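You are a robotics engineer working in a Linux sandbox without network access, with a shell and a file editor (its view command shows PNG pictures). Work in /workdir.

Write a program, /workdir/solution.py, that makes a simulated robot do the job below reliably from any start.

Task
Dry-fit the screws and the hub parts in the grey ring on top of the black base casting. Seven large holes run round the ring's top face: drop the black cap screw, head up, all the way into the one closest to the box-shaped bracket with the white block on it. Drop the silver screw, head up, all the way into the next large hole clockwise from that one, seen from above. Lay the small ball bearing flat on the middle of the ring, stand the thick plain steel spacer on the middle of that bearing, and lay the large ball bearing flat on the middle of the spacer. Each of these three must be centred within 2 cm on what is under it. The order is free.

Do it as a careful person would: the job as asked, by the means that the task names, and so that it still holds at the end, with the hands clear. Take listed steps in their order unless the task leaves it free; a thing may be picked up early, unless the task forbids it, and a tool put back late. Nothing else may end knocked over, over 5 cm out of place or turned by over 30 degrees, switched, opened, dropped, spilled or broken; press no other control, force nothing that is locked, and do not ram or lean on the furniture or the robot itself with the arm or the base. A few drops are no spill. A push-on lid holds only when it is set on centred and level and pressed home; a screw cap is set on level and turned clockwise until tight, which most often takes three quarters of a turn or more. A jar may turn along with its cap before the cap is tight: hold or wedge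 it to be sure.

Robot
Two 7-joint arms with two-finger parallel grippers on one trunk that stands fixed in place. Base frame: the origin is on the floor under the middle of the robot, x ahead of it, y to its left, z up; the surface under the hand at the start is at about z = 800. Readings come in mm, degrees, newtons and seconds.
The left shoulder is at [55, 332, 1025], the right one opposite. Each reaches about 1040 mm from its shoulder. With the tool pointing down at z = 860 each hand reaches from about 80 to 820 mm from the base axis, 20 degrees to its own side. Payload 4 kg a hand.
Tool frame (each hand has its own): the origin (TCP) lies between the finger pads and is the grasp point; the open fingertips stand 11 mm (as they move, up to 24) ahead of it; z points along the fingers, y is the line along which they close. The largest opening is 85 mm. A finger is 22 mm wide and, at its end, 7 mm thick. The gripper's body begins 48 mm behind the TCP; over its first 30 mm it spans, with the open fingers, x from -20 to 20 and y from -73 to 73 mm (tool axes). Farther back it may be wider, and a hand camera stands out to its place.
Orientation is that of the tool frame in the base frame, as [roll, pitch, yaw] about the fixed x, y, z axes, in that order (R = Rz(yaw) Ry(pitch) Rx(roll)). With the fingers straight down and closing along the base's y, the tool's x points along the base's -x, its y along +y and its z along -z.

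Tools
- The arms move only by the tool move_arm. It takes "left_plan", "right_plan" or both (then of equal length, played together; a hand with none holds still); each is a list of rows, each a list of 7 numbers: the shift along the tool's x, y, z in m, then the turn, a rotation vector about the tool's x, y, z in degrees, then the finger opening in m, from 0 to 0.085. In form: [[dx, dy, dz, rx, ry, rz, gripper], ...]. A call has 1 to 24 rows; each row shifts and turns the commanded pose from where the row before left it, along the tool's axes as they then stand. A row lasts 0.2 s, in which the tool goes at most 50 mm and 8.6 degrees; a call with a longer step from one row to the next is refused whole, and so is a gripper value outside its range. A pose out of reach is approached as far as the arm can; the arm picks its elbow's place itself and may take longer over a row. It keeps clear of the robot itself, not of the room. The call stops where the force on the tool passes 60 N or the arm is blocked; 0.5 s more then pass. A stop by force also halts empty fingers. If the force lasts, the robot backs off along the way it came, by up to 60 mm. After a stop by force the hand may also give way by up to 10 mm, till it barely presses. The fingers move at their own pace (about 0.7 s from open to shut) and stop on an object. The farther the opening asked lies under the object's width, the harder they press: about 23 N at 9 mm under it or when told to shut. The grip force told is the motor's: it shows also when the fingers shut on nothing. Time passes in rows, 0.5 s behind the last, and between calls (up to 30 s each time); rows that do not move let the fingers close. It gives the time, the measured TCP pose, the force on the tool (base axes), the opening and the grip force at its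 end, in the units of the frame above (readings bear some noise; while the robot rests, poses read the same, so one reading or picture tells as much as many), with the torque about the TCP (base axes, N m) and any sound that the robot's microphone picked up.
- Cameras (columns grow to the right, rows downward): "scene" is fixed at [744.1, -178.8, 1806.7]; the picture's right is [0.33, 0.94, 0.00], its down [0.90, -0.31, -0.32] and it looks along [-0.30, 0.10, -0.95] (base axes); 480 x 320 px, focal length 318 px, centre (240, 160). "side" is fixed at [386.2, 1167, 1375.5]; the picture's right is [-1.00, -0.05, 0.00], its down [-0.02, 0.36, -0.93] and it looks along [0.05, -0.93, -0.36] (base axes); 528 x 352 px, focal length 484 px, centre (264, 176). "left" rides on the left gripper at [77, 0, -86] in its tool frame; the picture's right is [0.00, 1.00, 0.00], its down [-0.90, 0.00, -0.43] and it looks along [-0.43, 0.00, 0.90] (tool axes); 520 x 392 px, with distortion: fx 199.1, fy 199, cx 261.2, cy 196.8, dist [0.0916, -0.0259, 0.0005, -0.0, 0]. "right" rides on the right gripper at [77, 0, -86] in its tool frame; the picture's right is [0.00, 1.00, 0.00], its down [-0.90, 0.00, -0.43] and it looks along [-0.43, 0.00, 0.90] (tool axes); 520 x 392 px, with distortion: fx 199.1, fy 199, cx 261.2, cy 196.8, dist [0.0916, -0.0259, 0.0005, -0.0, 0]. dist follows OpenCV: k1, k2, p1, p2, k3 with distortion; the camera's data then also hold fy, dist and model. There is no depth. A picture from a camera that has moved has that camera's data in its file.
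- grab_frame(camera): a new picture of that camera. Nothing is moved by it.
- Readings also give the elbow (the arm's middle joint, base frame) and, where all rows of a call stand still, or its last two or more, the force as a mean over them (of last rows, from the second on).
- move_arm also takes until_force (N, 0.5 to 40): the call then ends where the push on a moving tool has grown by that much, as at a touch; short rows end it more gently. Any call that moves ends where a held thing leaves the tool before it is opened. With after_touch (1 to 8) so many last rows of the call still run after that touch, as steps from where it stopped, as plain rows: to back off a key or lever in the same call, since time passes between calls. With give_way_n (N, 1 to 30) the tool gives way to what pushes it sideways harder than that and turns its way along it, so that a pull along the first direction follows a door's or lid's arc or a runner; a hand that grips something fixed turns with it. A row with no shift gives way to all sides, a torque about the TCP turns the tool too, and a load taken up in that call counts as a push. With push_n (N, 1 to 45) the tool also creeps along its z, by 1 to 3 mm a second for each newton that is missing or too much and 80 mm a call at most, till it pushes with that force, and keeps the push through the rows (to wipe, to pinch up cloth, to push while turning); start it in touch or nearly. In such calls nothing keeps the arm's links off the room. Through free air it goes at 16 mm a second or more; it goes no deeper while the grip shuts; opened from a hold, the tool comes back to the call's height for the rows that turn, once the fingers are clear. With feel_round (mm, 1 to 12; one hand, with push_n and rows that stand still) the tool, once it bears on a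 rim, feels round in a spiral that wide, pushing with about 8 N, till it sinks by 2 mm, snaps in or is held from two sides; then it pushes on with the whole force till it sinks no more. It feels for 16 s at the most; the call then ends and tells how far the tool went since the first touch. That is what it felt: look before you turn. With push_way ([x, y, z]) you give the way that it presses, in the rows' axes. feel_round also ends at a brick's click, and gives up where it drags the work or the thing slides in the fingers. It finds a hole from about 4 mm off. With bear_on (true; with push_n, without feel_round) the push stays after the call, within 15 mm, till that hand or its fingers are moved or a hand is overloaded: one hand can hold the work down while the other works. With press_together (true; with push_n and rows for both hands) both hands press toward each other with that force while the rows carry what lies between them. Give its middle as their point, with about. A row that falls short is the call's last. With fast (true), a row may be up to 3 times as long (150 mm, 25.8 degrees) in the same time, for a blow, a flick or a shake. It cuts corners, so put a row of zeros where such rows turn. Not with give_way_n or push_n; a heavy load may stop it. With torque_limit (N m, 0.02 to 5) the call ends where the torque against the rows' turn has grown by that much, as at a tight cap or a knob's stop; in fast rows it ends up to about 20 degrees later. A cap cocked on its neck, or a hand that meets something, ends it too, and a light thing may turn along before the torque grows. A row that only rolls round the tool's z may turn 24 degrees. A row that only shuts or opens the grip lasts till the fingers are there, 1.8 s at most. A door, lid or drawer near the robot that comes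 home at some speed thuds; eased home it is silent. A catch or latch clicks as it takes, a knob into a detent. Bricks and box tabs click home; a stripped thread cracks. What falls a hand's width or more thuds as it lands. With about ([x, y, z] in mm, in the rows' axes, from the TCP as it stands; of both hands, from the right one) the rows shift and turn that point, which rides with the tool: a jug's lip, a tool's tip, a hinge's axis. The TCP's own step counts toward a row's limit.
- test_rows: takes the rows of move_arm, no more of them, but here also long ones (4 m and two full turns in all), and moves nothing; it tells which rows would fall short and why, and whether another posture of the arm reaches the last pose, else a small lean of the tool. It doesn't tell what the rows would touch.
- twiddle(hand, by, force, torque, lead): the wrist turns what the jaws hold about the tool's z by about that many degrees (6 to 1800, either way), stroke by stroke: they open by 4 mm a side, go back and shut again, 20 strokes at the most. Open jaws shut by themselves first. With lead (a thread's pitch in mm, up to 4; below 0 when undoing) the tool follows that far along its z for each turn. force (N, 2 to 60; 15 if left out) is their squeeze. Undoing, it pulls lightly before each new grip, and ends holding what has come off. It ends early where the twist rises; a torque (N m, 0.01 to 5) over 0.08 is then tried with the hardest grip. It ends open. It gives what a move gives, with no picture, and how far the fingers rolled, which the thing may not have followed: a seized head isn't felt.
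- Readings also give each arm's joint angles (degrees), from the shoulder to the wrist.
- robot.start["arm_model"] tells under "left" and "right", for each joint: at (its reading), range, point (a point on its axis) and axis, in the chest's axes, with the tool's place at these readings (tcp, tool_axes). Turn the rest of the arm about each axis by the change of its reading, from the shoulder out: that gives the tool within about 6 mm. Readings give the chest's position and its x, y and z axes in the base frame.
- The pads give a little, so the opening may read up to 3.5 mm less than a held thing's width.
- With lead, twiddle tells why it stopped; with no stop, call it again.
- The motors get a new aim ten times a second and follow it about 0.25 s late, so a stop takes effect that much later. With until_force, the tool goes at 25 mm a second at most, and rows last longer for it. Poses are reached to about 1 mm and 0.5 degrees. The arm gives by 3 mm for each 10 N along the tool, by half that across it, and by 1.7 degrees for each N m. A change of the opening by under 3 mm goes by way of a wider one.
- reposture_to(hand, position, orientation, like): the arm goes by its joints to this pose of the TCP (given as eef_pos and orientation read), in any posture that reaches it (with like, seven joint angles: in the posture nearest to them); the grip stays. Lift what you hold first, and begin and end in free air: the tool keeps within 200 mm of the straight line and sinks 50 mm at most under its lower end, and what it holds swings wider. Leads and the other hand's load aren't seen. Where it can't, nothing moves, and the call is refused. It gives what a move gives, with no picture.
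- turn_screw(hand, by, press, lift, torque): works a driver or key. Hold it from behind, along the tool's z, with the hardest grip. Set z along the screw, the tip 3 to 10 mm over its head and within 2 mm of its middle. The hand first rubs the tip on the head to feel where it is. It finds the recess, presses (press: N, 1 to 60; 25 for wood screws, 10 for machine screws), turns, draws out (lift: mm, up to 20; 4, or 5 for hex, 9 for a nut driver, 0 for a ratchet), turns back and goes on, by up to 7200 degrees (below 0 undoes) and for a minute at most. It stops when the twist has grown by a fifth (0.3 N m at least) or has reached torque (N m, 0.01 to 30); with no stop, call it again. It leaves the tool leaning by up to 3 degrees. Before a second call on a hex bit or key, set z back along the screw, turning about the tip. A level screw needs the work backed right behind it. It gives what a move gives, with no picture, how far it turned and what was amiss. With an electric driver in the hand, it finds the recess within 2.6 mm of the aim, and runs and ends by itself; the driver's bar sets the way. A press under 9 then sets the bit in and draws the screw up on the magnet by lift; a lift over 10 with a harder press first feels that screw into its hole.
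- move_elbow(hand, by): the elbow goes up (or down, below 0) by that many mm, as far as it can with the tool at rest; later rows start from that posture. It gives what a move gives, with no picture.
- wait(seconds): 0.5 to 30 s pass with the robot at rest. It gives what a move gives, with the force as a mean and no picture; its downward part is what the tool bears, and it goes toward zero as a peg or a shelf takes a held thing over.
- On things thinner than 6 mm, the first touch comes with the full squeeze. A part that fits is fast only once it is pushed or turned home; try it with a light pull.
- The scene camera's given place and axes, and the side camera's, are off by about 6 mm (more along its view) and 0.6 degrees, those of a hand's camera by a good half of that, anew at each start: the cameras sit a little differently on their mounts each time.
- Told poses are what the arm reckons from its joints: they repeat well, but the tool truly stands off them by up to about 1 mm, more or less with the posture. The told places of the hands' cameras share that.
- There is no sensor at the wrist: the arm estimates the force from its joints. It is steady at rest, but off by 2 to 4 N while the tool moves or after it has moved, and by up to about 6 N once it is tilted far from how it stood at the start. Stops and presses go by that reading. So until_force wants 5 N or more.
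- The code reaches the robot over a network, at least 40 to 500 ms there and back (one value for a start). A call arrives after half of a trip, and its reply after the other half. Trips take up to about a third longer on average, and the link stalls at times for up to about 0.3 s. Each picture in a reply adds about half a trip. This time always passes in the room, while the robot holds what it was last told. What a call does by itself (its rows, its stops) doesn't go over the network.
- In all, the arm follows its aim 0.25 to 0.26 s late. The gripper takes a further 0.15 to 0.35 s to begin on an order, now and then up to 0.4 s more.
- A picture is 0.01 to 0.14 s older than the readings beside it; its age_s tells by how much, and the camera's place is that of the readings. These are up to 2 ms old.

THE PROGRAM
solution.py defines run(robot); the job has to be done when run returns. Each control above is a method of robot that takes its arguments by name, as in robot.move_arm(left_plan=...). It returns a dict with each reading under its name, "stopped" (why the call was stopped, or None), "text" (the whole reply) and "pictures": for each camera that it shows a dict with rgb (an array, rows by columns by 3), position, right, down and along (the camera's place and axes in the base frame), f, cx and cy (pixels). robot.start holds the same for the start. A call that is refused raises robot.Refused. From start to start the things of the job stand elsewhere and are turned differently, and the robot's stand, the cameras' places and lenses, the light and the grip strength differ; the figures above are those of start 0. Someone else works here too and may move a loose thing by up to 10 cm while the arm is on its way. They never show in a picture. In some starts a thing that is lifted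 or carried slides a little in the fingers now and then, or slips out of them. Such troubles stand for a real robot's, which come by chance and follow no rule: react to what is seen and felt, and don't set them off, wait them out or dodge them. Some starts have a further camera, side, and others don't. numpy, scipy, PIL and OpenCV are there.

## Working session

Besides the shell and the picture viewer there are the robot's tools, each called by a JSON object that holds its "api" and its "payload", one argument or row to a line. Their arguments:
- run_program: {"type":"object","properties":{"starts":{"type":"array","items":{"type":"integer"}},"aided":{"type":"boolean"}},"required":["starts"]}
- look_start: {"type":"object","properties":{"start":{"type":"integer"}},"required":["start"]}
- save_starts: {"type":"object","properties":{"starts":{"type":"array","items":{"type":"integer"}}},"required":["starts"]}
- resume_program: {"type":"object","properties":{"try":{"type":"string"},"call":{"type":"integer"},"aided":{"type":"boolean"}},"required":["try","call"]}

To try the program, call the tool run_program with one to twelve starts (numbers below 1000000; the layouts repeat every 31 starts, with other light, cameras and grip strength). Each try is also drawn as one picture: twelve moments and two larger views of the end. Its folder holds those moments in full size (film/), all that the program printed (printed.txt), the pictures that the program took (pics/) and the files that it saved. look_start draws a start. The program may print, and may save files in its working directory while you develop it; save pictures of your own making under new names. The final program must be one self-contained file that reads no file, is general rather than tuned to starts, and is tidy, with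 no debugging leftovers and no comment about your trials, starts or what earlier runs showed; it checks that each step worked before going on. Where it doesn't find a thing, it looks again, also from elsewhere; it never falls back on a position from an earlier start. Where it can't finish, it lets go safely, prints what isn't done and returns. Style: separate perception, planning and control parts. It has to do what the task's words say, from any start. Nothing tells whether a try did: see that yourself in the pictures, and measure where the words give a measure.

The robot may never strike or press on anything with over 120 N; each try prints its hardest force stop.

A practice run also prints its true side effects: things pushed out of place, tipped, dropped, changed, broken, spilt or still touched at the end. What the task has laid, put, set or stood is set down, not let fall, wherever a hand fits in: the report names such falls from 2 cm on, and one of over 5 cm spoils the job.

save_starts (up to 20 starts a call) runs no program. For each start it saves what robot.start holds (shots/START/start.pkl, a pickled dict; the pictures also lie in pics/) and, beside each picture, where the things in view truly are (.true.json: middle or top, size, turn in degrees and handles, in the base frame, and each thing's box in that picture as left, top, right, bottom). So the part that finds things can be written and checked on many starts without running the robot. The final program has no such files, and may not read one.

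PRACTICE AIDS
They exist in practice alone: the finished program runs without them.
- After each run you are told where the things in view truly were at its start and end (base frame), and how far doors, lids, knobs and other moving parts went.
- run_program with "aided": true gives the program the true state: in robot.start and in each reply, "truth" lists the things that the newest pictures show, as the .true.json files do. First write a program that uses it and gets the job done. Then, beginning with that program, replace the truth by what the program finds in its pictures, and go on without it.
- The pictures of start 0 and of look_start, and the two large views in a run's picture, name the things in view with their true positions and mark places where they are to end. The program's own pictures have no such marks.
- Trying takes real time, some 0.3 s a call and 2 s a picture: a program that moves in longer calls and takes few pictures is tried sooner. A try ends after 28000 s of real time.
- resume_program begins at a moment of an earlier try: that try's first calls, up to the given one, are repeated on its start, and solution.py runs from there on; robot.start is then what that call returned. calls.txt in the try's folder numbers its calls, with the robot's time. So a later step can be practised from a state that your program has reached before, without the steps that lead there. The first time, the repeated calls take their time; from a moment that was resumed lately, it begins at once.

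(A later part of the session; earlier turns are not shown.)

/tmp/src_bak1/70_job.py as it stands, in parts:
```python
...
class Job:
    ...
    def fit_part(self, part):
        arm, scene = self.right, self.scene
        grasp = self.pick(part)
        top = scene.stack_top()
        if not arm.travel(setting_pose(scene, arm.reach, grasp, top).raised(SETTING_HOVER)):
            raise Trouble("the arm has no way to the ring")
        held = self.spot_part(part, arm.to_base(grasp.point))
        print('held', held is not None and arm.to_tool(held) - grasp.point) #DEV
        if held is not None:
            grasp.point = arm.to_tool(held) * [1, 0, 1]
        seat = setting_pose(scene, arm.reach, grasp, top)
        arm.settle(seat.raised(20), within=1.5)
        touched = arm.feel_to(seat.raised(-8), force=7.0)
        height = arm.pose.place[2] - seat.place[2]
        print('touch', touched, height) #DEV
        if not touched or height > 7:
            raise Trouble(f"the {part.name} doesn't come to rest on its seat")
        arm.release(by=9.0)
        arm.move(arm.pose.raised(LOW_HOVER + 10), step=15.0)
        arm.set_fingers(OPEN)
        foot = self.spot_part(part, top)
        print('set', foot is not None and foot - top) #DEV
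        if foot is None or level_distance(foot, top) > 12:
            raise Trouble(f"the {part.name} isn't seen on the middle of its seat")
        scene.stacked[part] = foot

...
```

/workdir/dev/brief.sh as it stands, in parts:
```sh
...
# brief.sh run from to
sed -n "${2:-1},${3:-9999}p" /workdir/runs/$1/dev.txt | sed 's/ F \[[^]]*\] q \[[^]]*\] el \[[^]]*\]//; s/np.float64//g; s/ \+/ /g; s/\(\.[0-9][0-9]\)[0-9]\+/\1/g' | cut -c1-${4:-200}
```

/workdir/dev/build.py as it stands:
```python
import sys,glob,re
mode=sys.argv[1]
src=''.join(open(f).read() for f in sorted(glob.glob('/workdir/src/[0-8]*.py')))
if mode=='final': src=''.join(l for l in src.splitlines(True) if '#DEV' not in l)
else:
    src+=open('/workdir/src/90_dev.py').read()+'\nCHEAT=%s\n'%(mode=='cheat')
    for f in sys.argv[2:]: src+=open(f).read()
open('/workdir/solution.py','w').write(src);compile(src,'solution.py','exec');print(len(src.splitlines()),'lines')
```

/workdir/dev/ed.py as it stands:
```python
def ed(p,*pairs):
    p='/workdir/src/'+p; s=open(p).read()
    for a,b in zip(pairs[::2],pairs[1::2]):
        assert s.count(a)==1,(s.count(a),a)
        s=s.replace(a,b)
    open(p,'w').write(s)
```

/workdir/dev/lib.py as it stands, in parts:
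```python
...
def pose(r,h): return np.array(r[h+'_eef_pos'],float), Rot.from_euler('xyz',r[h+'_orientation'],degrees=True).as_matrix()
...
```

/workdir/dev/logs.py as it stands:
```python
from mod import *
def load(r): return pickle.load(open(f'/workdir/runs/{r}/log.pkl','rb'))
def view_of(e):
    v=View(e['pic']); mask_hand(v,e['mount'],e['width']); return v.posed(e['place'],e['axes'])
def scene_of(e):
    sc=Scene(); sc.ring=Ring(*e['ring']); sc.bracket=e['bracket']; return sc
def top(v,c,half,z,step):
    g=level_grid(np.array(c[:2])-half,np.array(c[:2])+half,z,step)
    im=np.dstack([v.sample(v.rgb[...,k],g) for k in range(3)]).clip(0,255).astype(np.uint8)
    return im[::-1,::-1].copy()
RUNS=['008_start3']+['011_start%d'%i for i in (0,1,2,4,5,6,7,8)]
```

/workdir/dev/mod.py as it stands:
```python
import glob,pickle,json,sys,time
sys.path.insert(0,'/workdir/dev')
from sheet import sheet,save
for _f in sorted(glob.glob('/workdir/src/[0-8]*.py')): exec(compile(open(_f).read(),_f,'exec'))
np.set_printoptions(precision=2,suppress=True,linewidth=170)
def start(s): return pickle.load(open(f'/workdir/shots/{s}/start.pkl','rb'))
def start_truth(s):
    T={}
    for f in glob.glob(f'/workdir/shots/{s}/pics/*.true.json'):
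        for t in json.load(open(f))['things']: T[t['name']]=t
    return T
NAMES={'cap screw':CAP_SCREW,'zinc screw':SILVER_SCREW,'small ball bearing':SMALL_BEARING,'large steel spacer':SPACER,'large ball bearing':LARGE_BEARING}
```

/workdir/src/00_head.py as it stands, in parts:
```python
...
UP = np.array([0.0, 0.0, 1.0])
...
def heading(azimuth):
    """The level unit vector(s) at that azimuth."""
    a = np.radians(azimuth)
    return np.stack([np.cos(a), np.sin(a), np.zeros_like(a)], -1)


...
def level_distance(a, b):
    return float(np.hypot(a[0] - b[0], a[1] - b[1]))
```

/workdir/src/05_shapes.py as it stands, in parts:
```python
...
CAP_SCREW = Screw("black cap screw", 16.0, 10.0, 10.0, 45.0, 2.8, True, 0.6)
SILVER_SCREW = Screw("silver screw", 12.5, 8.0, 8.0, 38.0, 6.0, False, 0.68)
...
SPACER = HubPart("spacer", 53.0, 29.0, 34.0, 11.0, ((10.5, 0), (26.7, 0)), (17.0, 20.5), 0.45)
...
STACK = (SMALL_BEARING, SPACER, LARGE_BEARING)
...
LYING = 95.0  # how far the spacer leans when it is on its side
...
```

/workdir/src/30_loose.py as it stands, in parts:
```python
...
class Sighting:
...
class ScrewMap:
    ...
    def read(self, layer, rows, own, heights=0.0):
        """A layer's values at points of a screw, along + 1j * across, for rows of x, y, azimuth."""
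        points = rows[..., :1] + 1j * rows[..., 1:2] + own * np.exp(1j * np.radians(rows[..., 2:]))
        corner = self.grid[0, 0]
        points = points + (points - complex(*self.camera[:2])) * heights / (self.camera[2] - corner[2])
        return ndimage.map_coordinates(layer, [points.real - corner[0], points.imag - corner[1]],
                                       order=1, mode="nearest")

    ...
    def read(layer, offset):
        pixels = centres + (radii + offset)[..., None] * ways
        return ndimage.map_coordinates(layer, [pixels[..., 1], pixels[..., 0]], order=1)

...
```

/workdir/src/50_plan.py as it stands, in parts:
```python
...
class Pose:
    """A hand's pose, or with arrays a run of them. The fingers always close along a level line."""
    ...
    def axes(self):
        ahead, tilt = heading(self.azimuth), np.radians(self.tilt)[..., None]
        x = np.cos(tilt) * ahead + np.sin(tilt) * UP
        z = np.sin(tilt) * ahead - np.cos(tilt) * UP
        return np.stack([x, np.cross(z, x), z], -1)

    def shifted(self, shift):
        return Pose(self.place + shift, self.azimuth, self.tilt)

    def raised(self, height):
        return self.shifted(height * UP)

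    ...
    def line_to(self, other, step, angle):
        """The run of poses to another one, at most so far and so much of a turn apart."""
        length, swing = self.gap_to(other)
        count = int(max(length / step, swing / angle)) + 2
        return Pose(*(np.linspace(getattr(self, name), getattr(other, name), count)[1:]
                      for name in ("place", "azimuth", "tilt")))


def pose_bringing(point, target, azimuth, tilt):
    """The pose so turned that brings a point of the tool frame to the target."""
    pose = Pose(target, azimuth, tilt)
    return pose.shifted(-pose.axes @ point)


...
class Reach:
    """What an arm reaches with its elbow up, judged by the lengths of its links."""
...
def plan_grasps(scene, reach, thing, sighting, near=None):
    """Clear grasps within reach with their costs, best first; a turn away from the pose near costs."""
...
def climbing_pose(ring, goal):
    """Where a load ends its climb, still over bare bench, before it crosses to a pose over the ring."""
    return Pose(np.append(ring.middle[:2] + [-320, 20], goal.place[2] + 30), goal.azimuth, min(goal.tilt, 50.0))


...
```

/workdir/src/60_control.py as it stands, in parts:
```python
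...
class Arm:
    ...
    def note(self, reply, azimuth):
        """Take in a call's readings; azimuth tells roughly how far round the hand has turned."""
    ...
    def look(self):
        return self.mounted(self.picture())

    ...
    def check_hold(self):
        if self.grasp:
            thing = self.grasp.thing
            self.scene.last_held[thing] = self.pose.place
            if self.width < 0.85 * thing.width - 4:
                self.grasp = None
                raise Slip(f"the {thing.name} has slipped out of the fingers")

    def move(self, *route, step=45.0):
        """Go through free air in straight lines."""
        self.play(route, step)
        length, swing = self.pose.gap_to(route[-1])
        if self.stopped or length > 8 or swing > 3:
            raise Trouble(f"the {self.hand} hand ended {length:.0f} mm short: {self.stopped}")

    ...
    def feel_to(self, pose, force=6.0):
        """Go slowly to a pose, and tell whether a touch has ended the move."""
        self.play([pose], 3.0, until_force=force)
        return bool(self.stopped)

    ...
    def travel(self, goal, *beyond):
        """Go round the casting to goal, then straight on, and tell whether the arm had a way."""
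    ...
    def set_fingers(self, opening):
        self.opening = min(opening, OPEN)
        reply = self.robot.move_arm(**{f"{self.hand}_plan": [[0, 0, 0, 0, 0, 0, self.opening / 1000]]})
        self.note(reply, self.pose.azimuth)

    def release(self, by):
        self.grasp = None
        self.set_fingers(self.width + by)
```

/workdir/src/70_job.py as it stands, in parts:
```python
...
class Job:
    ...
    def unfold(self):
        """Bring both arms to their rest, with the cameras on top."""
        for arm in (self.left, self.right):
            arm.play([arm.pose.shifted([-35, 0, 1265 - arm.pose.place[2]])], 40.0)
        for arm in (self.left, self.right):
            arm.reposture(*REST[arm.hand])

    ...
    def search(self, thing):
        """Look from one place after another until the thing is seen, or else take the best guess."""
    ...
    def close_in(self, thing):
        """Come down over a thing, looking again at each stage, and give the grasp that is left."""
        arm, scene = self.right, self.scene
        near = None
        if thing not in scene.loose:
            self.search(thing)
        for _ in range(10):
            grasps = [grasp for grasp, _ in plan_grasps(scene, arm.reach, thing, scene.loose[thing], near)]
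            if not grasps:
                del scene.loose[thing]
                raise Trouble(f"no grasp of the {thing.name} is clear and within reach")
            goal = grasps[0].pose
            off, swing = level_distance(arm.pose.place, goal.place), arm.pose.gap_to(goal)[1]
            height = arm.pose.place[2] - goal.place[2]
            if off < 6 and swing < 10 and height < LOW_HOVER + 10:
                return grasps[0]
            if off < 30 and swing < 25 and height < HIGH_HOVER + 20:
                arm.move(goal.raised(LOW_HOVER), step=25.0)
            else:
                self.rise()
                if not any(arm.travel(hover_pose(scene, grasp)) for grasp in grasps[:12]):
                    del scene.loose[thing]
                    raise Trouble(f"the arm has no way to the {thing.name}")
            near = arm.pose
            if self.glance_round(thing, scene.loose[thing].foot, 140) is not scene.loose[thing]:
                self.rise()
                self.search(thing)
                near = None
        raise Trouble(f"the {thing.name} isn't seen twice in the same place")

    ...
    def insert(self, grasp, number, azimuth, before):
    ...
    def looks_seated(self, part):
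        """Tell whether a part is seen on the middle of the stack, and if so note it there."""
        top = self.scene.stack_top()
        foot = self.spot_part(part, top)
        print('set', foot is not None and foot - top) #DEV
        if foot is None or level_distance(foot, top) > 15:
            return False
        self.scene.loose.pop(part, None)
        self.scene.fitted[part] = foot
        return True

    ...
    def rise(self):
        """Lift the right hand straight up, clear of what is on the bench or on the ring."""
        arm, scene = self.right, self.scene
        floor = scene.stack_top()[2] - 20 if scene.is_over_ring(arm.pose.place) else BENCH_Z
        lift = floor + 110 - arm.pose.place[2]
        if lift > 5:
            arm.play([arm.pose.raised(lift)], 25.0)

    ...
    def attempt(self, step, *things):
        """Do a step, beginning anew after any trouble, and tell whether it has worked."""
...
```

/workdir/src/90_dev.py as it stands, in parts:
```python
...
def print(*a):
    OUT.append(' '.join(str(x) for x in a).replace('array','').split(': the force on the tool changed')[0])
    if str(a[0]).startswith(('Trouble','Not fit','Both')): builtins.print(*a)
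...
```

```bash
cd /workdir && cat > /tmp/exp2.py <<'EOF'
# test fixture: lets go of things at chosen places to exercise the recovery code
PLANS={403:dict(screws=True,hub=False,drop={'silver':('bench',380,60,90),'black':('bench',350,-60,20)}),
       246:dict(screws=False,hub=True,drop={'small':('band',-250),'spacer':('lay',),'large':('band',-200)}),
       286:dict(screws=False,hub=True,drop={'small':('band',-160),'spacer':('head',),'large':('band',-240)}),
       401:dict(screws=False,hub=True,drop={'small':('over',-35,10),'spacer':('over',-12,0),'large':('over',-26,0)}),
       296:dict(screws=False,hub=True,drop={'small':('band',-205),'spacer':('band',-220),'large':('band',-160)}),
       382:dict(screws=True,hub=False,drop={'silver':('hang',),'black':('hang',)})}
PLAN={}
def todo(thing,*kinds):
    k=thing.name.split()[0]; d=PLAN['drop'].get(k)
    if d and d[0] in kinds: print('FIXTURE',k,d); return PLAN['drop'].pop(k)
def lose(arm):
    g=arm.grasp; arm.grasp=None; arm.set_fingers(85.); 
    if not isinstance(g.thing,Screw): arm.move(arm.pose.raised(45))
    else: arm.move(arm.pose.raised(25))
    arm.set_fingers(0.); arm.grasp=g; arm.check_hold()
_bring=Job.bring_over_ring
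def bring(self,hover,*beyond):
    arm,scene=self.right,self.scene; g=arm.grasp
    d=todo(g.thing,'bench','band','lay','head','over')
    if not d: return _bring(self,hover,*beyond)
    if d[0]=='bench':
        arm.travel(Pose(np.array([d[1],d[2],950.]),float(d[3]),20.)); lose(arm)
    if d[0]=='over':
        _bring(self,hover.shifted([d[1],d[2],0])); lose(arm)
    if d[0]=='band':
        c=climbing_pose(scene.ring,hover); arm.travel(c)
        rows,_=arm.rows([hover],45.,7.5); xs=arm.pose.line_to(hover,45.,7.5).place[:,0]
        for r,x in zip(rows,xs):
            if x>scene.ring.middle[0]+d[1]: r[6]=.085
        arm.opening=85.; arm.note(self.robot.move_arm(right_plan=rows),0.); arm.grasp=None
        arm.move(Pose(np.array([scene.ring.middle[0]+d[1]+100,*hover.place[1:]]),hover.azimuth,hover.tilt)); arm.set_fingers(0.); arm.grasp=g; arm.check_hold()
    p=g.pose; mid=p.place+p.axes@g.point+17*UP; loc=(mid-p.place)@p.axes
    if d[0]=='lay':
        q=pose_bringing(loc,np.array([350.,0,831]),100.,p.tilt-75); arm.travel(q.raised(80)); arm.move(q.raised(12)); lose(arm)
    az=70.; mid=np.array([330.,0,817]); q=pose_bringing(loc,mid,az,p.tilt); arm.travel(q.raised(60)); arm.feel_to(q.raised(-5)); arm.release(40.); arm.move(q.raised(90))
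    for zend in (828,817):
        p=Pose(mid-3*heading(az)+3*UP,az,54.0)
        arm.move(p.raised(60)); arm.feel_to(p); arm.set_fingers(0); arm.move(p.raised(60))
        q=Pose(np.append(mid[:2],zend+3)+3*heading(az),az,-36.0)
        arm.move(q.raised(60)); arm.move(q.raised(12)); arm.feel_to(q.raised(-6)); arm.set_fingers(62); arm.set_fingers(85)
        arm.move(q.raised(110)); arm.look(); mid=np.array(TRUTH['large steel spacer']['centre'])
    arm.set_fingers(0.); arm.grasp=g; arm.check_hold()
Job.bring_over_ring=bring
_line=Job.line_up
def line(self,grasp,*a):
    h=_line(self,grasp,*a)
    if todo(grasp.thing,'hang'): self.right.move(self.right.pose.shifted([7,3,0])); lose(self.right)
    return h
Job.line_up=line
def work(self):
    x=[t['centre'][0] for t in self.robot.start['truth'] if t['name']=='small ball bearing'][0]
    PLAN.update(PLANS[int(x)])
    self.unfold(); self.attempt(self.survey_casting)
    if PLAN['screws']:
        for screw in (SILVER_SCREW, CAP_SCREW):
            if self.attempt(self.fit_screw, screw): self.undone.remove(screw)
    if PLAN['hub']:
        for part in STACK:
            if self.attempt(self.fit_part, part): self.undone.remove(part)
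Job.work=work
TROUBLES=2
EOF
python dev/build.py dev /tmp/exp2.py
```

```text
1666 lines
```

{"api": "run_program", "payload": {
  "starts": [23,24,26,27,28,30],
  "aided": true
}}

```text
start 23: the program ran to its end; ended at 255 s after 137 calls; force stops 0; side effects: none; picture: runs/018_start23/film.png
truly, at the start (base frame, mm): cap screw middle [548.0, 101.0, 806.0], turned -90.0 degrees; front ring hole top [650.0, -150.0, 1108.0], turned -90.0 degrees; zinc screw middle [582.0, 200.0, 805.0], turned -90.0 degrees; front left ring hole top [685.0, -89.0, 1108.0], turned -90.0 degrees; small ball bearing middle [403.0, -167.0, 807.0], turned -22.0 degrees; gear ring face top [720.0, -150.0, 1134.0], turned -90.0 degrees; large steel spacer middle [328.0, 258.0, 817.0], turned 100.0 degrees; large ball bearing middle [422.0, 205.0, 809.0], turned -75.0 degrees; route card middle [590.0, 370.0, 801.0], turned -86.0 degrees; oil bottle cap middle [770.0, 240.0, 1003.0], turned -90.0 degrees; base casting middle [717.0, -150.0, 967.0], turned -90.0 degrees
truly, at the end (base frame, mm): cap screw middle [650.0, -150.0, 1131.0], turned -20.0 degrees; front ring hole top [650.0, -150.0, 1108.0], turned -90.0 degrees; zinc screw middle [684.0, -88.0, 1127.0], turned -56.0 degrees; front left ring hole top [685.0, -89.0, 1108.0], turned -90.0 degrees; small ball bearing middle [403.0, -167.0, 807.0], turned -22.0 degrees; gear ring face top [720.0, -150.0, 1134.0], turned -90.0 degrees; large steel spacer middle [328.0, 258.0, 817.0], turned 100.0 degrees; large ball bearing middle [422.0, 205.0, 809.0], turned -75.0 degrees
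Trouble: the silver screw has slipped out of the fingers.
Trouble: the black cap screw has slipped out of the fingers.
Not fitted: small bearing, spacer, large bearing

start 24: the program ran to its end; ended at 342 s after 200 calls; force stops 0; side effects: none; picture: runs/018_start24/film.png
truly, at the start (base frame, mm): cap screw middle [498.0, 51.0, 806.0], turned -90.0 degrees; front ring hole top [600.0, -200.0, 1108.0], turned -90.0 degrees; zinc screw middle [532.0, 150.0, 805.0], turned -90.0 degrees; front left ring hole top [635.0, -139.0, 1108.0], turned -90.0 degrees; small ball bearing middle [246.0, 1.0, 807.0], turned 167.0 degrees; gear ring face top [670.0, -200.0, 1134.0], turned -90.0 degrees; large steel spacer middle [343.0, -26.0, 817.0], turned -119.0 degrees; large ball bearing middle [284.0, 270.0, 809.0], turned -129.0 degrees; route card middle [540.0, 320.0, 801.0], turned -86.0 degrees; base casting middle [667.0, -200.0, 967.0], turned -90.0 degrees; oil bottle cap middle [720.0, 190.0, 1003.0], turned -90.0 degrees; pin tray middle [493.0, 550.0, 812.0], turned -90.0 degrees; pre-inked stamp middle [700.0, 350.0, 834.0], turned -90.0 degrees; oil bottle middle [720.0, 190.0, 904.0], turned -90.0 degrees
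truly, at the end (base frame, mm): cap screw middle [498.0, 51.0, 806.0], turned -90.0 degrees; front ring hole top [600.0, -200.0, 1108.0], turned -90.0 degrees; zinc screw middle [532.0, 150.0, 805.0], turned -90.0 degrees; front left ring hole top [635.0, -139.0, 1108.0], turned -90.0 degrees; small ball bearing middle [671.0, -199.0, 1131.0], turned 25.0 degrees; gear ring face top [670.0, -200.0, 1134.0], turned -90.0 degrees; large steel spacer middle [671.0, -198.0, 1156.0], turned -111.0 degrees; large ball bearing middle [670.0, -198.0, 1182.0], turned -47.0 degrees; base casting middle [667.0, -200.0, 967.0], turned -90.0 degrees
Trouble: the small bearing has slipped out of the fingers.
Trouble: the spacer has slipped out of the fingers.
Trouble: the large bearing has slipped out of the fingers.
Trouble: the large bearing has slipped out of the fingers.
Not fitted: silver screw, black cap screw

start 26: the program ran to its end; ended at 526 s after 290 calls; force stops 0; side effects: bearing large tipped; bearing small tipped; bearing small on the floor; bearing small was dropped, not set down; bearing large was dropped, not set down; bearing small doesn't lie flat; picture: runs/018_start26/film.png
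truly, at the start (base frame, mm): cap screw middle [498.0, 51.0, 806.0], turned -90.0 degrees; front ring hole top [600.0, -200.0, 1108.0], turned -90.0 degrees; zinc screw middle [532.0, 150.0, 805.0], turned -90.0 degrees; front left ring hole top [635.0, -139.0, 1108.0], turned -90.0 degrees; small ball bearing middle [286.0, -247.0, 807.0], turned -120.0 degrees; gear ring face top [670.0, -200.0, 1134.0], turned -90.0 degrees; large steel spacer middle [274.0, -20.0, 817.0], turned 167.0 degrees; large ball bearing middle [438.0, 191.0, 809.0], turned 174.0 degrees; route card middle [540.0, 320.0, 801.0], turned -86.0 degrees; base casting middle [667.0, -200.0, 967.0], turned -90.0 degrees; oil bottle cap middle [720.0, 190.0, 1003.0], turned -90.0 degrees; pin tray middle [493.0, 550.0, 812.0], turned -90.0 degrees; pre-inked stamp middle [700.0, 350.0, 834.0], turned -90.0 degrees; oil bottle middle [720.0, 190.0, 904.0], turned -90.0 degrees
truly, at the end (base frame, mm): cap screw middle [498.0, 51.0, 806.0], turned -90.0 degrees; front ring hole top [600.0, -200.0, 1108.0], turned -90.0 degrees; zinc screw middle [532.0, 150.0, 805.0], turned -90.0 degrees; front left ring hole top [635.0, -139.0, 1108.0], turned -90.0 degrees; small ball bearing middle [666.0, -965.0, 25.0], turned 124.0 degrees; gear ring face top [670.0, -200.0, 1134.0], turned -90.0 degrees; large steel spacer middle [671.0, -199.0, 1141.0], turned -76.0 degrees; large ball bearing middle [672.0, -200.0, 1167.0], turned 121.0 degrees; base casting middle [667.0, -200.0, 967.0], turned -90.0 degrees
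Trouble: the small bearing has slipped out of the fingers.
Trouble: the small bearing isn't to be seen.
Trouble: the small bearing isn't to be seen.
Trouble: the right hand ended 12 mm short: None.
Trouble: the large bearing has slipped out of the fingers.
Not fitted: silver screw, black cap screw, small bearing

start 27: the program ran to its end; ended at 2339 s after 1493 calls; force stops 0; side effects: bearing large tipped; bearing large was dropped, not set down; bearing large doesn't lie flat; picture: runs/018_start27/film.png
truly, at the start (base frame, mm): cap screw middle [498.0, 1.0, 806.0], turned -90.0 degrees; front ring hole top [600.0, -250.0, 1108.0], turned -90.0 degrees; zinc screw middle [532.0, 100.0, 805.0], turned -90.0 degrees; front left ring hole top [635.0, -189.0, 1108.0], turned -90.0 degrees; small ball bearing middle [401.0, -170.0, 807.0], turned -141.0 degrees; gear ring face top [670.0, -250.0, 1134.0], turned -90.0 degrees; large steel spacer middle [411.0, 36.0, 817.0], turned -138.0 degrees; large ball bearing middle [319.0, 165.0, 809.0], turned -143.0 degrees; base casting middle [667.0, -250.0, 967.0], turned -90.0 degrees; route card middle [540.0, 270.0, 801.0], turned -86.0 degrees; pin tray middle [493.0, 500.0, 812.0], turned -90.0 degrees; oil bottle cap middle [720.0, 140.0, 1003.0], turned -90.0 degrees; pre-inked stamp middle [700.0, 300.0, 834.0], turned -90.0 degrees
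truly, at the end (base frame, mm): cap screw middle [498.0, 1.0, 806.0], turned -90.0 degrees; front ring hole top [600.0, -250.0, 1108.0], turned -90.0 degrees; zinc screw middle [532.0, 100.0, 805.0], turned -90.0 degrees; front left ring hole top [635.0, -189.0, 1108.0], turned -90.0 degrees; small ball bearing middle [670.0, -249.0, 1131.0], turned -102.0 degrees; gear ring face top [670.0, -250.0, 1134.0], turned -90.0 degrees; large steel spacer middle [654.0, -247.0, 1156.0], turned -174.0 degrees; large ball bearing middle [611.0, -243.0, 1167.0], turned 150.0 degrees; base casting middle [667.0, -250.0, 967.0], turned -90.0 degrees
Trouble: the small bearing has slipped out of the fingers.
Trouble: the spacer has slipped out of the fingers.
Trouble: the large bearing has slipped out of the fingers.
Trouble: the large bearing isn't seen twice in the same place.
Trouble: the large bearing isn't seen twice in the same place.
Not fitted: silver screw, black cap screw, large bearing

start 28: the program ran to its end; ended at 636 s after 335 calls; force stops 0; side effects: spacer is still touched; bearing small was dropped, not set down; spacer was dropped, not set down; bearing large was dropped, not set down; bearing large doesn't lie flat; picture: runs/018_start28/film.png
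truly, at the start (base frame, mm): cap screw middle [498.0, 51.0, 806.0], turned -90.0 degrees; front ring hole top [600.0, -200.0, 1108.0], turned -90.0 degrees; zinc screw middle [532.0, 150.0, 805.0], turned -90.0 degrees; front left ring hole top [635.0, -139.0, 1108.0], turned -90.0 degrees; small ball bearing middle [296.0, -202.0, 807.0], turned -146.0 degrees; gear ring face top [670.0, -200.0, 1134.0], turned -90.0 degrees; large steel spacer middle [245.0, 79.0, 817.0], turned -31.0 degrees; large ball bearing middle [371.0, 260.0, 809.0], turned -92.0 degrees; route card middle [540.0, 320.0, 801.0], turned -86.0 degrees; base casting middle [667.0, -200.0, 967.0], turned -90.0 degrees; oil bottle cap middle [720.0, 190.0, 1003.0], turned -90.0 degrees; pin tray middle [493.0, 550.0, 812.0], turned -90.0 degrees; pre-inked stamp middle [700.0, 350.0, 834.0], turned -90.0 degrees; oil bottle middle [720.0, 190.0, 904.0], turned -90.0 degrees
truly, at the end (base frame, mm): cap screw middle [498.0, 51.0, 806.0], turned -90.0 degrees; front ring hole top [600.0, -200.0, 1108.0], turned -90.0 degrees; zinc screw middle [532.0, 150.0, 805.0], turned -90.0 degrees; front left ring hole top [635.0, -139.0, 1108.0], turned -90.0 degrees; small ball bearing middle [564.0, -252.0, 996.0], turned -143.0 degrees; gear ring face top [670.0, -200.0, 1134.0], turned -90.0 degrees; large steel spacer middle [112.0, -132.0, 757.0], turned -67.0 degrees; large ball bearing middle [670.0, -200.0, 1138.0], turned -61.0 degrees; base casting middle [667.0, -200.0, 967.0], turned -90.0 degrees
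Trouble: the small bearing has slipped out of the fingers.
Trouble: the small bearing isn't to be seen.
Trouble: the small bearing isn't to be seen.
Trouble: the spacer has slipped out of the fingers.
Trouble: no grasp of the spacer is clear and within reach.
Trouble: no grasp of the spacer is clear and within reach.
Trouble: the large bearing has slipped out of the fingers.
Not fitted: silver screw, black cap screw, small bearing, spacer

start 30: the program ran to its end; ended at 566 s after 334 calls; force stops 0; side effects: none; picture: runs/018_start30/film.png
truly, at the start (base frame, mm): cap screw middle [498.0, 51.0, 806.0], turned -90.0 degrees; front ring hole top [600.0, -200.0, 1108.0], turned -90.0 degrees; zinc screw middle [532.0, 150.0, 805.0], turned -90.0 degrees; front left ring hole top [635.0, -139.0, 1108.0], turned -90.0 degrees; small ball bearing middle [382.0, -294.0, 807.0], turned -119.0 degrees; gear ring face top [670.0, -200.0, 1134.0], turned -90.0 degrees; large steel spacer middle [230.0, 218.0, 817.0], turned -152.0 degrees; large ball bearing middle [432.0, 257.0, 809.0], turned -84.0 degrees; route card middle [540.0, 320.0, 801.0], turned -86.0 degrees; base casting middle [667.0, -200.0, 967.0], turned -90.0 degrees; oil bottle cap middle [720.0, 190.0, 1003.0], turned -90.0 degrees; pin tray middle [493.0, 550.0, 812.0], turned -90.0 degrees; pre-inked stamp middle [700.0, 350.0, 834.0], turned -90.0 degrees; oil bottle middle [720.0, 190.0, 904.0], turned -90.0 degrees
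truly, at the end (base frame, mm): cap screw middle [644.0, -203.0, 1136.0], turned 117.0 degrees; front ring hole top [600.0, -200.0, 1108.0], turned -90.0 degrees; zinc screw middle [659.0, -135.0, 1139.0], turned 84.0 degrees; front left ring hole top [635.0, -139.0, 1108.0], turned -90.0 degrees; small ball bearing middle [382.0, -294.0, 807.0], turned -119.0 degrees; gear ring face top [670.0, -200.0, 1134.0], turned -90.0 degrees; large steel spacer middle [230.0, 218.0, 817.0], turned -152.0 degrees; large ball bearing middle [432.0, 257.0, 809.0], turned -84.0 degrees; base casting middle [667.0, -200.0, 967.0], turned -90.0 degrees
Trouble: the silver screw has slipped out of the fingers.
Trouble: no grasp of the silver screw is clear and within reach.
Trouble: no grasp of the silver screw is clear and within reach.
Trouble: the black cap screw has slipped out of the fingers.
Trouble: the black cap screw isn't to be seen.
Trouble: no grasp of the black cap screw is clear and within reach.
Not fitted: silver screw, black cap screw, small bearing, spacer, large bearing
```

```bash
cd /workdir && ls runs/018_start27/film | tail -3; grep -n -B12 -A3 "12 mm short" runs/018_start26/dev.txt | sed 's/ \+/ /g' | cut -c1-260; for s in 24 26 27 28; do echo == $s; grep -E "FIXTURE|truth|Trouble|^set|^touch" runs/018_start$s/dev.txt | sed 's/ \+/ /g; s/truth: //; s/\.0//g' | cut -c1-70 | head -32 | tr '\n' ';'; echo; done
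```

```text
09_1472s.png
10_2010s.png
11_2339s.png
155- seen: [('spacer', ([ 311.6, -103.5, 800. ]), 0.62, 0, 0, ([-0.4, -1.5]))]
156- #188 t346 move R 1 [307.1, -99.9, 864.5] w 77.2 F [1.3, -1.3, -0.2] q [102, 32, 46, 124, 12, 38, -108] el [21, -106, 1379] 
157- #189 t349 move R 11 [307.3, -99.9, 833.8] w 77.2 F [1.9, 0.4, 0.1] q [100, 36, 44, 126, 11, 32, -108] el [24, -82, 1363] 
158-down None [ 0.2 0.1 -0.5] 30.0
159- #190 t352 move R 1 [307.4, -99.5, 834.0] w 52.9 F [1.2, -0.4, -0.1] q [100, 36, 44, 126, 11, 32, -108] el [24, -82, 1363] 
160- #191 t353 move R 5 [306.8, -99.6, 944.0] w 52.9 F [2.5, -2.2, -7.5] q [108, 21, 50, 118, 17, 53, -108] el [20, -177, 1415] 
161-FIXTURE spacer ('head',)
162- #193 t358 move R 15 [327.9, -5.4, 894.5] w 52.9 F [-0.2, 2.0, -6.3] q [2, 23, -48, 131, 35, 7, -7] el [221, -333, 1414] 
163- #194 t363 move R 22 [328.3, -5.6, 833.9] w 52.9 F [1.4, -1.1, -6.0] q [24, 28, -20, 136, 29, -10, 1] el [242, -255, 1397] stopped in row 22 (right hand)
164- #195 t364 move R 1 [328.4, -5.5, 834.1] w 85.2 F [1.4, 2.0, -0.6] q [24, 28, -20, 136, 29, -10, 1] el [242, -255, 1397] 
165- #196 t365 move R 3 [328.0, -5.8, 924.5] w 85.2 F [2.5, 0.3, 1.4] q [-7, 21, -58, 129, 23, 13, 4] el [202, -356, 1420] 
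166- #197 t367 move R 4 [328.6, -3.2, 892.3] w 85.2 F [0.4, -0.4, -0.9] q [-9, 35, -54, 145, 3, -27, 38] el [294, -374, 1372] ['right hand out of reach, approached as far as the arm can: row 4 (row 4: joint 4 at its end (1 is at the shoulder); short by 11.0 mm
167:Trouble: the right hand ended 12 mm short: None.
168- #198 t368 move R 1 [329.4, -3.4, 909.8] w 85.2 F [0.1, 2.5, -1.1] q [-12, 32, -58, 144, 3, -22, 35] el [270, -385, 1385] 
169- #200 t372 move R 11 [398.5, -279.7, 1260.2] w 85.2 F [0.9, 0.0, 0.4] q [-131, 32, -158, 106, 23, 55, -14] el [-100, -485, 1382] 
170- #201 t381 repo R 0 [399.9, -279.8, 1259.9] w 85.2 F [0.5, 0.8, -1.6] q [10, -28, 6, 106, -8, 53, 14] el [-135, -370, 1396] 
== 24
FIXTURE small ('band', -250);Trouble: the small bearing has slipped out of the fingers.; small ball bearing [293, -157, 807] tilt 0 yaw -40;set False; small ball bearing [670, -198, 1151] tilt 1 yaw 25;touch True -0.5640385635340408; small ball bearing [671, -199, 1131] tilt 0 yaw 25;set [0.8 1.1 0. ];FIXTURE spacer ('lay',);Trouble: the spacer has slipped out of the fingers.; large steel spacer [341, 15, 828] tilt 95 yaw 15; large steel spacer [674, -197, 1175] tilt 0 yaw -111;touch True -0.48835527542314594; large steel spacer [671, -198, 1156] tilt 0 yaw -111;set [-0.4 0.4 0. ];Trouble: the large bearing has slipped out of the fingers.; large ball bearing [289, 270, 809] tilt 0 yaw -132;FIXTURE large ('band', -200);Trouble: the large bearing has slipped out of the fingers.; large ball bearing [315, -109, 809] tilt 0 yaw -98; large ball bearing [671, -195, 1204] tilt 0 yaw -47;touch True 0.5527466556245599; large ball bearing [670, -198, 1182] tilt 0 yaw -47;set [0. 0.1 0. ];
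== 26
FIXTURE small ('band', -160);Trouble: the small bearing has slipped out of the fingers.; small ball bearing [666, -965, 25] tilt 90 yaw 124;set False;Trouble: the small bearing isn't to be seen.;set False;Trouble: the small bearing isn't to be seen.; large steel spacer [312, -102, 817] tilt 0 yaw 166;FIXTURE spacer ('head',);Trouble: the right hand ended 12 mm short: None.; large steel spacer [330, 2, 817] tilt 0 yaw -86; large steel spacer [667, -201, 1163] tilt 1 yaw -76;touch True -04328961884993987; large steel spacer [671, -199, 1141] tilt 0 yaw -76;set [ 0.7 -0.6 0. ];FIXTURE large ('band', -240);Trouble: the large bearing has slipped out of the fingers.; large ball bearing [432, -113, 809] tilt 180 yaw 101;set False; large ball bearing [672, -200, 1187] tilt 179 yaw 121;touch True 1.1251974978968065; large ball bearing [672, -200, 1167] tilt 180 yaw 121;set [ 1.3 -0.1 0. ];
== 27
FIXTURE small ('over', -35, 10);Trouble: the small bearing has slipped out of the fingers.; small ball bearing [635, -239, 1141] tilt 0 yaw -100;set [-31.8 12.5 0. ]; small ball bearing [670, -250, 1151] tilt 0 yaw -101;touch True 0.6923312468552467; small ball bearing [670, -249, 1131] tilt 0 yaw -101;set [-0.3 0.4 0. ];FIXTURE spacer ('over', -12, 0);Trouble: the spacer has slipped out of the fingers.; large steel spacer [655, -247, 1156] tilt 0 yaw -173;set [-14.8 1.5 0. ];FIXTURE large ('over', -26, 0);Trouble: the large bearing has slipped out of the fingers.; large ball bearing [611, -243, 1167] tilt 45 yaw 150;set False;Trouble: the large bearing isn't seen twice in the same place.;set False;Trouble: the large bearing isn't seen twice in the same place.;
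== 28
FIXTURE small ('band', -205);Trouble: the small bearing has slipped out of the fingers.; small ball bearing [525, -204, 1036] tilt 180 yaw -137;set False;Trouble: the small bearing isn't to be seen.;set False;Trouble: the small bearing isn't to be seen.;FIXTURE spacer ('band', -220);Trouble: the spacer has slipped out of the fingers.; small ball bearing [564, -252, 996] tilt 2 yaw -143; large steel spacer [112, -132, 757] tilt 0 yaw -67;set False;Trouble: no grasp of the spacer is clear and within reach.;set False;Trouble: no grasp of the spacer is clear and within reach.;FIXTURE large ('band', -160);Trouble: the large bearing has slipped out of the fingers.; large ball bearing [393, -199, 809] tilt 0 yaw -122;set False; large ball bearing [671, -200, 1151] tilt 0 yaw -60;touch True 1108713453550854; large ball bearing [670, -200, 1138] tilt 10 yaw -61;set [-1.4 0.4 0. ];
```

View /workdir/runs/018_start28/film.png

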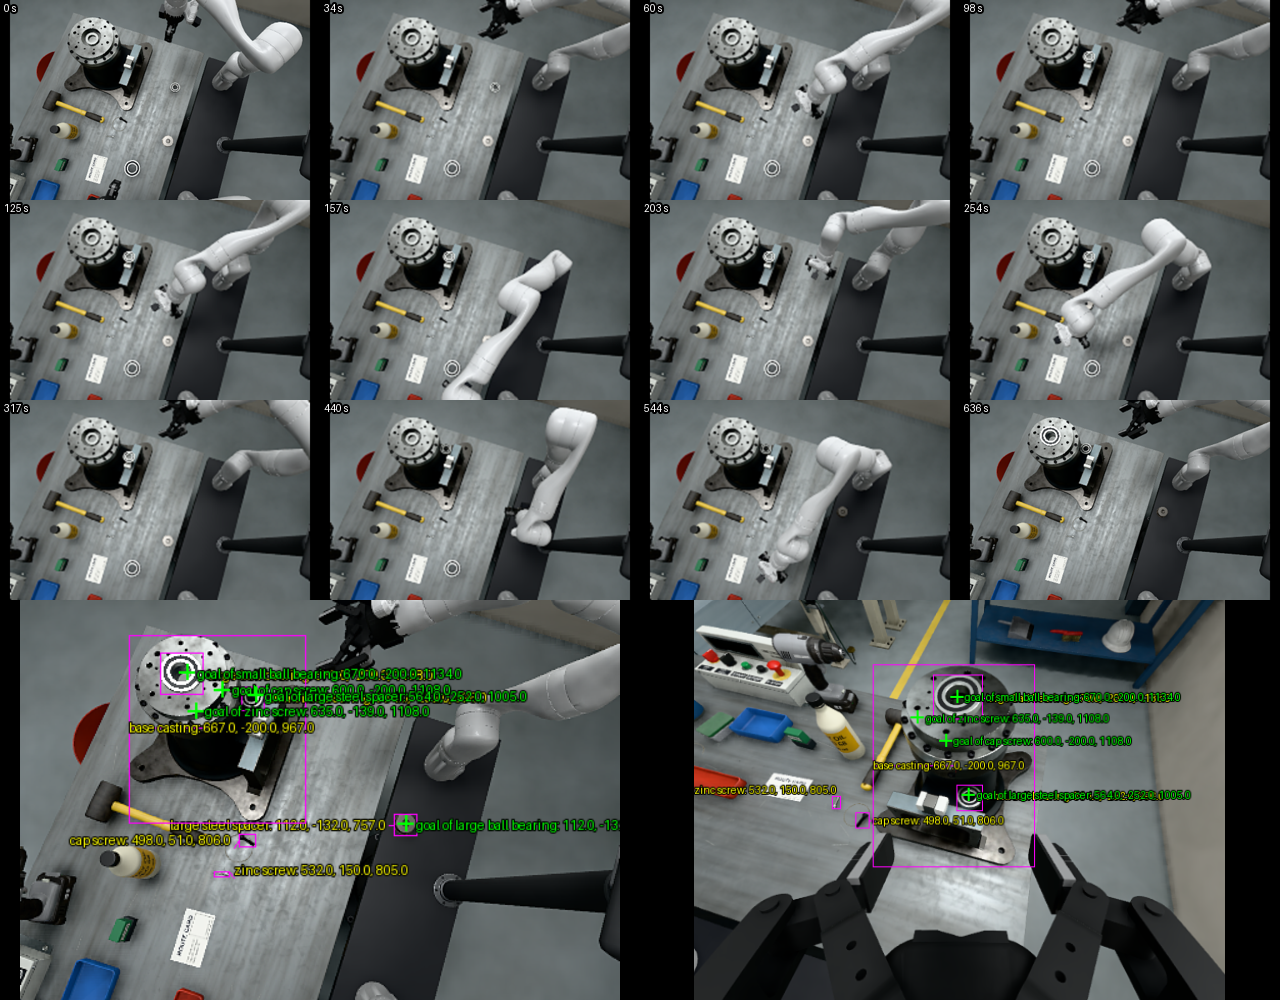

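```bash
cd /workdir && cat > /tmp/a.py <<'EOF'
import sys; sys.path.insert(0,'/workdir/dev')
from logs import *
ims=[]
L=load('018_start26')
for want in (0,180):
    c=[e for e in L if 'large ball bearing' in e['truth'] and e['truth']['large ball bearing']['tilt']==want and e['truth']['large ball bearing']['centre'][2]<820]
    e=min(c,key=lambda e:np.linalg.norm(e['place']-e['truth']['large ball bearing']['centre']))
    ims.append(top(view_of(e),e['truth']['large ball bearing']['centre'],50,818,.25))
L=load('018_start30')
e=[e for e in L if e['hand']=='right' and e['tcp'][0]>560 and e['tcp'][2]>1150 and e['width']>80][-1]
ims.append(top(view_of(e),e['ring'][0],100,1139,.5))
cv2.imwrite('/tmp/z.png',np.hstack(ims)[...,::-1])
EOF
python /tmp/a.py; grep -E "FIXTURE|truth|Trouble|^felt|seen" runs/018_start30/dev.txt | sed 's/ \+/ /g; s/truth: //' | grep -v "seen: \[\]" | cut -c1-130 | sed -n 5,30p
```

```text
 zinc screw [634.0, -139.0, 1164.0] tilt 0 yaw 21.0
FIXTURE silver ('hang',)
Trouble: the silver screw has slipped out of the fingers.
felt 25.401221261428645
 zinc screw [641.0, -137.0, 1153.0] tilt 0 yaw 25.0
 seen: [('large b', ([431.7, 259.2, 800. ]), 0.99, 0, 0, ([-0.3, 2.2])), ('spacer', ([229.2, 219.2, 800. ]), 0.7, 0, 0, ([-0.8, 1.
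 seen: [('large b', ([433.2, 259.6, 800. ]), 0.99, 0, 0, ([1.2, 2.6])), ('spacer', ([229.4, 218.4, 800. ]), 0.63, 0, 0, ([-0.6, 0.
 seen: [('spacer', ([227.9, 221.3, 800. ]), 0.66, 0, 0, ([-2.1, 3.3]))]
 seen: [('small b', ([ 383.6, -293.4, 800. ]), 0.97, 0, 0, ([1.6, 0.6]))]
 seen: [('large b', ([432.9, 257.9, 800. ]), 0.99, 0, 0, ([0.9, 0.9])), ('spacer', ([229.8, 219.2, 800. ]), 0.92, 0, 0, ([-0.2, 1.
 seen: [('large b', ([431.7, 257.6, 800. ]), 0.99, 0, 0, ([-0.3, 0.6])), ('silver ', ([505.7, 294.4, 800. ]), 0.56, 456, 0, ([-135
 seen: [('large b', ([431.7, 256.6, 800. ]), 0.99, 0, 0, ([-0.3, -0.4]))]
 seen: [('large b', ([433. , 257.5, 800. ]), 0.99, 0, 0, ([1. , 0.5])), ('spacer', ([229.4, 217.7, 800. ]), 0.68, 0, 0, ([-0.6, -0
 seen: [('large b', ([433.4, 259.2, 800. ]), 0.58, 0, 0, ([1.4, 2.2])), ('spacer', ([229.1, 219.1, 800. ]), 0.55, 0, 0, ([-0.9, 1.
 seen: [('large b', ([431.2, 259.1, 800. ]), 1.0, 0, 0, ([-0.8, 2.1])), ('spacer', ([227.6, 219.4, 800. ]), 0.71, 0, 0, ([-2.4, 1.
 seen: [('large b', ([ 382. , -293.8, 800. ]), 0.57, 0, 0, ([ -50. , -550.8])), ('small b', ([ 382.7, -294.1, 800. ]), 0.68, 0, 0,
Trouble: no grasp of the silver screw is clear and within reach.
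felt -9.698778738571264
 zinc screw [659.0, -135.0, 1139.0] tilt 86 yaw 84.0
 seen: [('large b', ([431.7, 259.1, 800. ]), 0.99, 0, 0, ([-0.3, 2.1])), ('spacer', ([229.2, 218.9, 800. ]), 0.74, 0, 0, ([-0.8, 0
 seen: [('large b', ([433.1, 259.8, 800. ]), 0.99, 0, 0, ([1.1, 2.8])), ('spacer', ([229.7, 218.5, 800. ]), 0.65, 0, 0, ([-0.3, 0.
 seen: [('spacer', ([228.1, 221.9, 800. ]), 0.66, 0, 0, ([-1.9, 3.9]))]
 seen: [('small b', ([ 383.6, -293.6, 800. ]), 0.98, 0, 0, ([1.6, 0.4]))]
 seen: [('large b', ([432.8, 258. , 800. ]), 0.99, 0, 0, ([0.8, 1. ])), ('spacer', ([229.7, 218.9, 800. ]), 0.91, 0, 0, ([-0.3, 0.
 seen: [('large b', ([431.9, 257.6, 800. ]), 0.99, 0, 0, ([-0.1, 0.6])), ('silver ', ([506.6, 294.9, 800. ]), 0.6, 453, 0, ([-152.
 seen: [('large b', ([431.6, 256.8, 800. ]), 0.99, 0, 0, ([-0.4, -0.2])), ('silver ', ([506.6, 289.8, 800. ]), 0.47, 276, 0, ([-15
```

View /tmp/z.png

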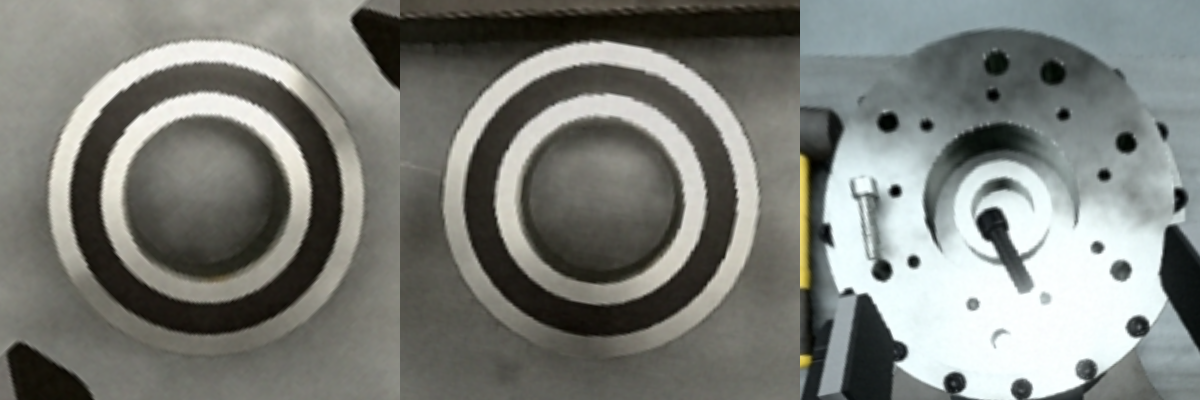

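```bash
cd /workdir/dev && python - <<'EOF'
from ed import ed
ed('70_job.py','''        near = None
        if thing not in scene.loose:''','''        near, misses = None, 0
        if thing not in scene.loose:''',
'''                self.rise()
                self.search(thing)
                near = None
''','''                near, misses = None, misses + 1
                if misses > 2:
                    break
                self.rise()
                self.search(thing)
''',"level_distance(foot, top) > 15","level_distance(foot, top) > 12")
s=open('/tmp/exp2.py').read()
a=s.index('PLANS={'); b=s.index('PLAN={}')
s=s[:a]+'''PLANS={286:dict(screws=False,hub=True,drop={'spacer':('head',)}),
 403:dict(screws=False,hub=True,drop={'spacer':('lay',200.)}),
 404:dict(screws=False,hub=True,drop={'spacer':('lay',10.)}),
 401:dict(screws=True,hub=True,drop={'small':('over',-22,5),'spacer':('over',-12,0),'large':('over',-12,0)})}
'''+s[b:]
s=s.replace("np.array([350.,0,831]),100.,p.tilt-75)","np.array([340.,-100,831]),d[1],p.tilt-75)").replace("np.array([330.,0,817])","np.array([340.,80,817])").replace("az=70.","az=125.")
open('/tmp/exp2.py','w').write(s)
EOF
cd ..; python dev/build.py dev /tmp/exp2.py; cat > /tmp/a.py <<'EOF'
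import sys; sys.path.insert(0,'/workdir/dev')
from logs import *
L=load('018_start26'); sc=scene_of(L[-1]); reach=Reach(start(26),'right')
for x,y in ((250,-200),(330,-200),(400,-200),(250,-60),(340,-60),(410,-60),(250,100),(340,100),(430,100),(300,300),(430,300)):
    out=''
    for az in range(0,360,10):
        g=plan_grasps(sc,reach,SPACER,Sighting(np.array([x,y,800.]),1,az,LYING))
        out+='.' if not g else 'h' if g[0][0].on_head else 'U'
    print(x,y,out)
EOF
python /tmp/a.py
```

```text
1666 lines
250 -200 UUUUUUUUUUUUUUhhhhhhhhhhhhhhhhUUUUUU
330 -200 ....UUUUUUUUUUUhhhhhhhhhhhhUUUUUUU..
400 -200 hhhhhhhhUUUUUUUUU.......UUUUUUhhhhhh
250 -60 UUUUUUUUUUUUUUUUUUUhhhhhhhhhhUUUUUUU
340 -60 hhUUUUUUUUUUUUUUUUUUUhhhhUUUUUUUhhhh
410 -60 hhhUhhUUUUUUUUUUUUUUUUUUUUUUhhhhhhhh
250 100 UUUUUUUUUUUUUUUUUUUUUUUUUUUUUUUUUUUU
340 100 UUUUUUUUUUUUUUUUUUUUUUUUUUUUUUUUUUUU
430 100 UUhhhhhhhUUUUUUUUUUUUUUUUUUUUUUUUUUU
300 300 hhhhhhhhhhhhhhhhUUUUUUUUUUUUUUUUUUUh
430 300 hhhhhhhhhhhhhh...UUUUUUUUUUUUUUU...h
```

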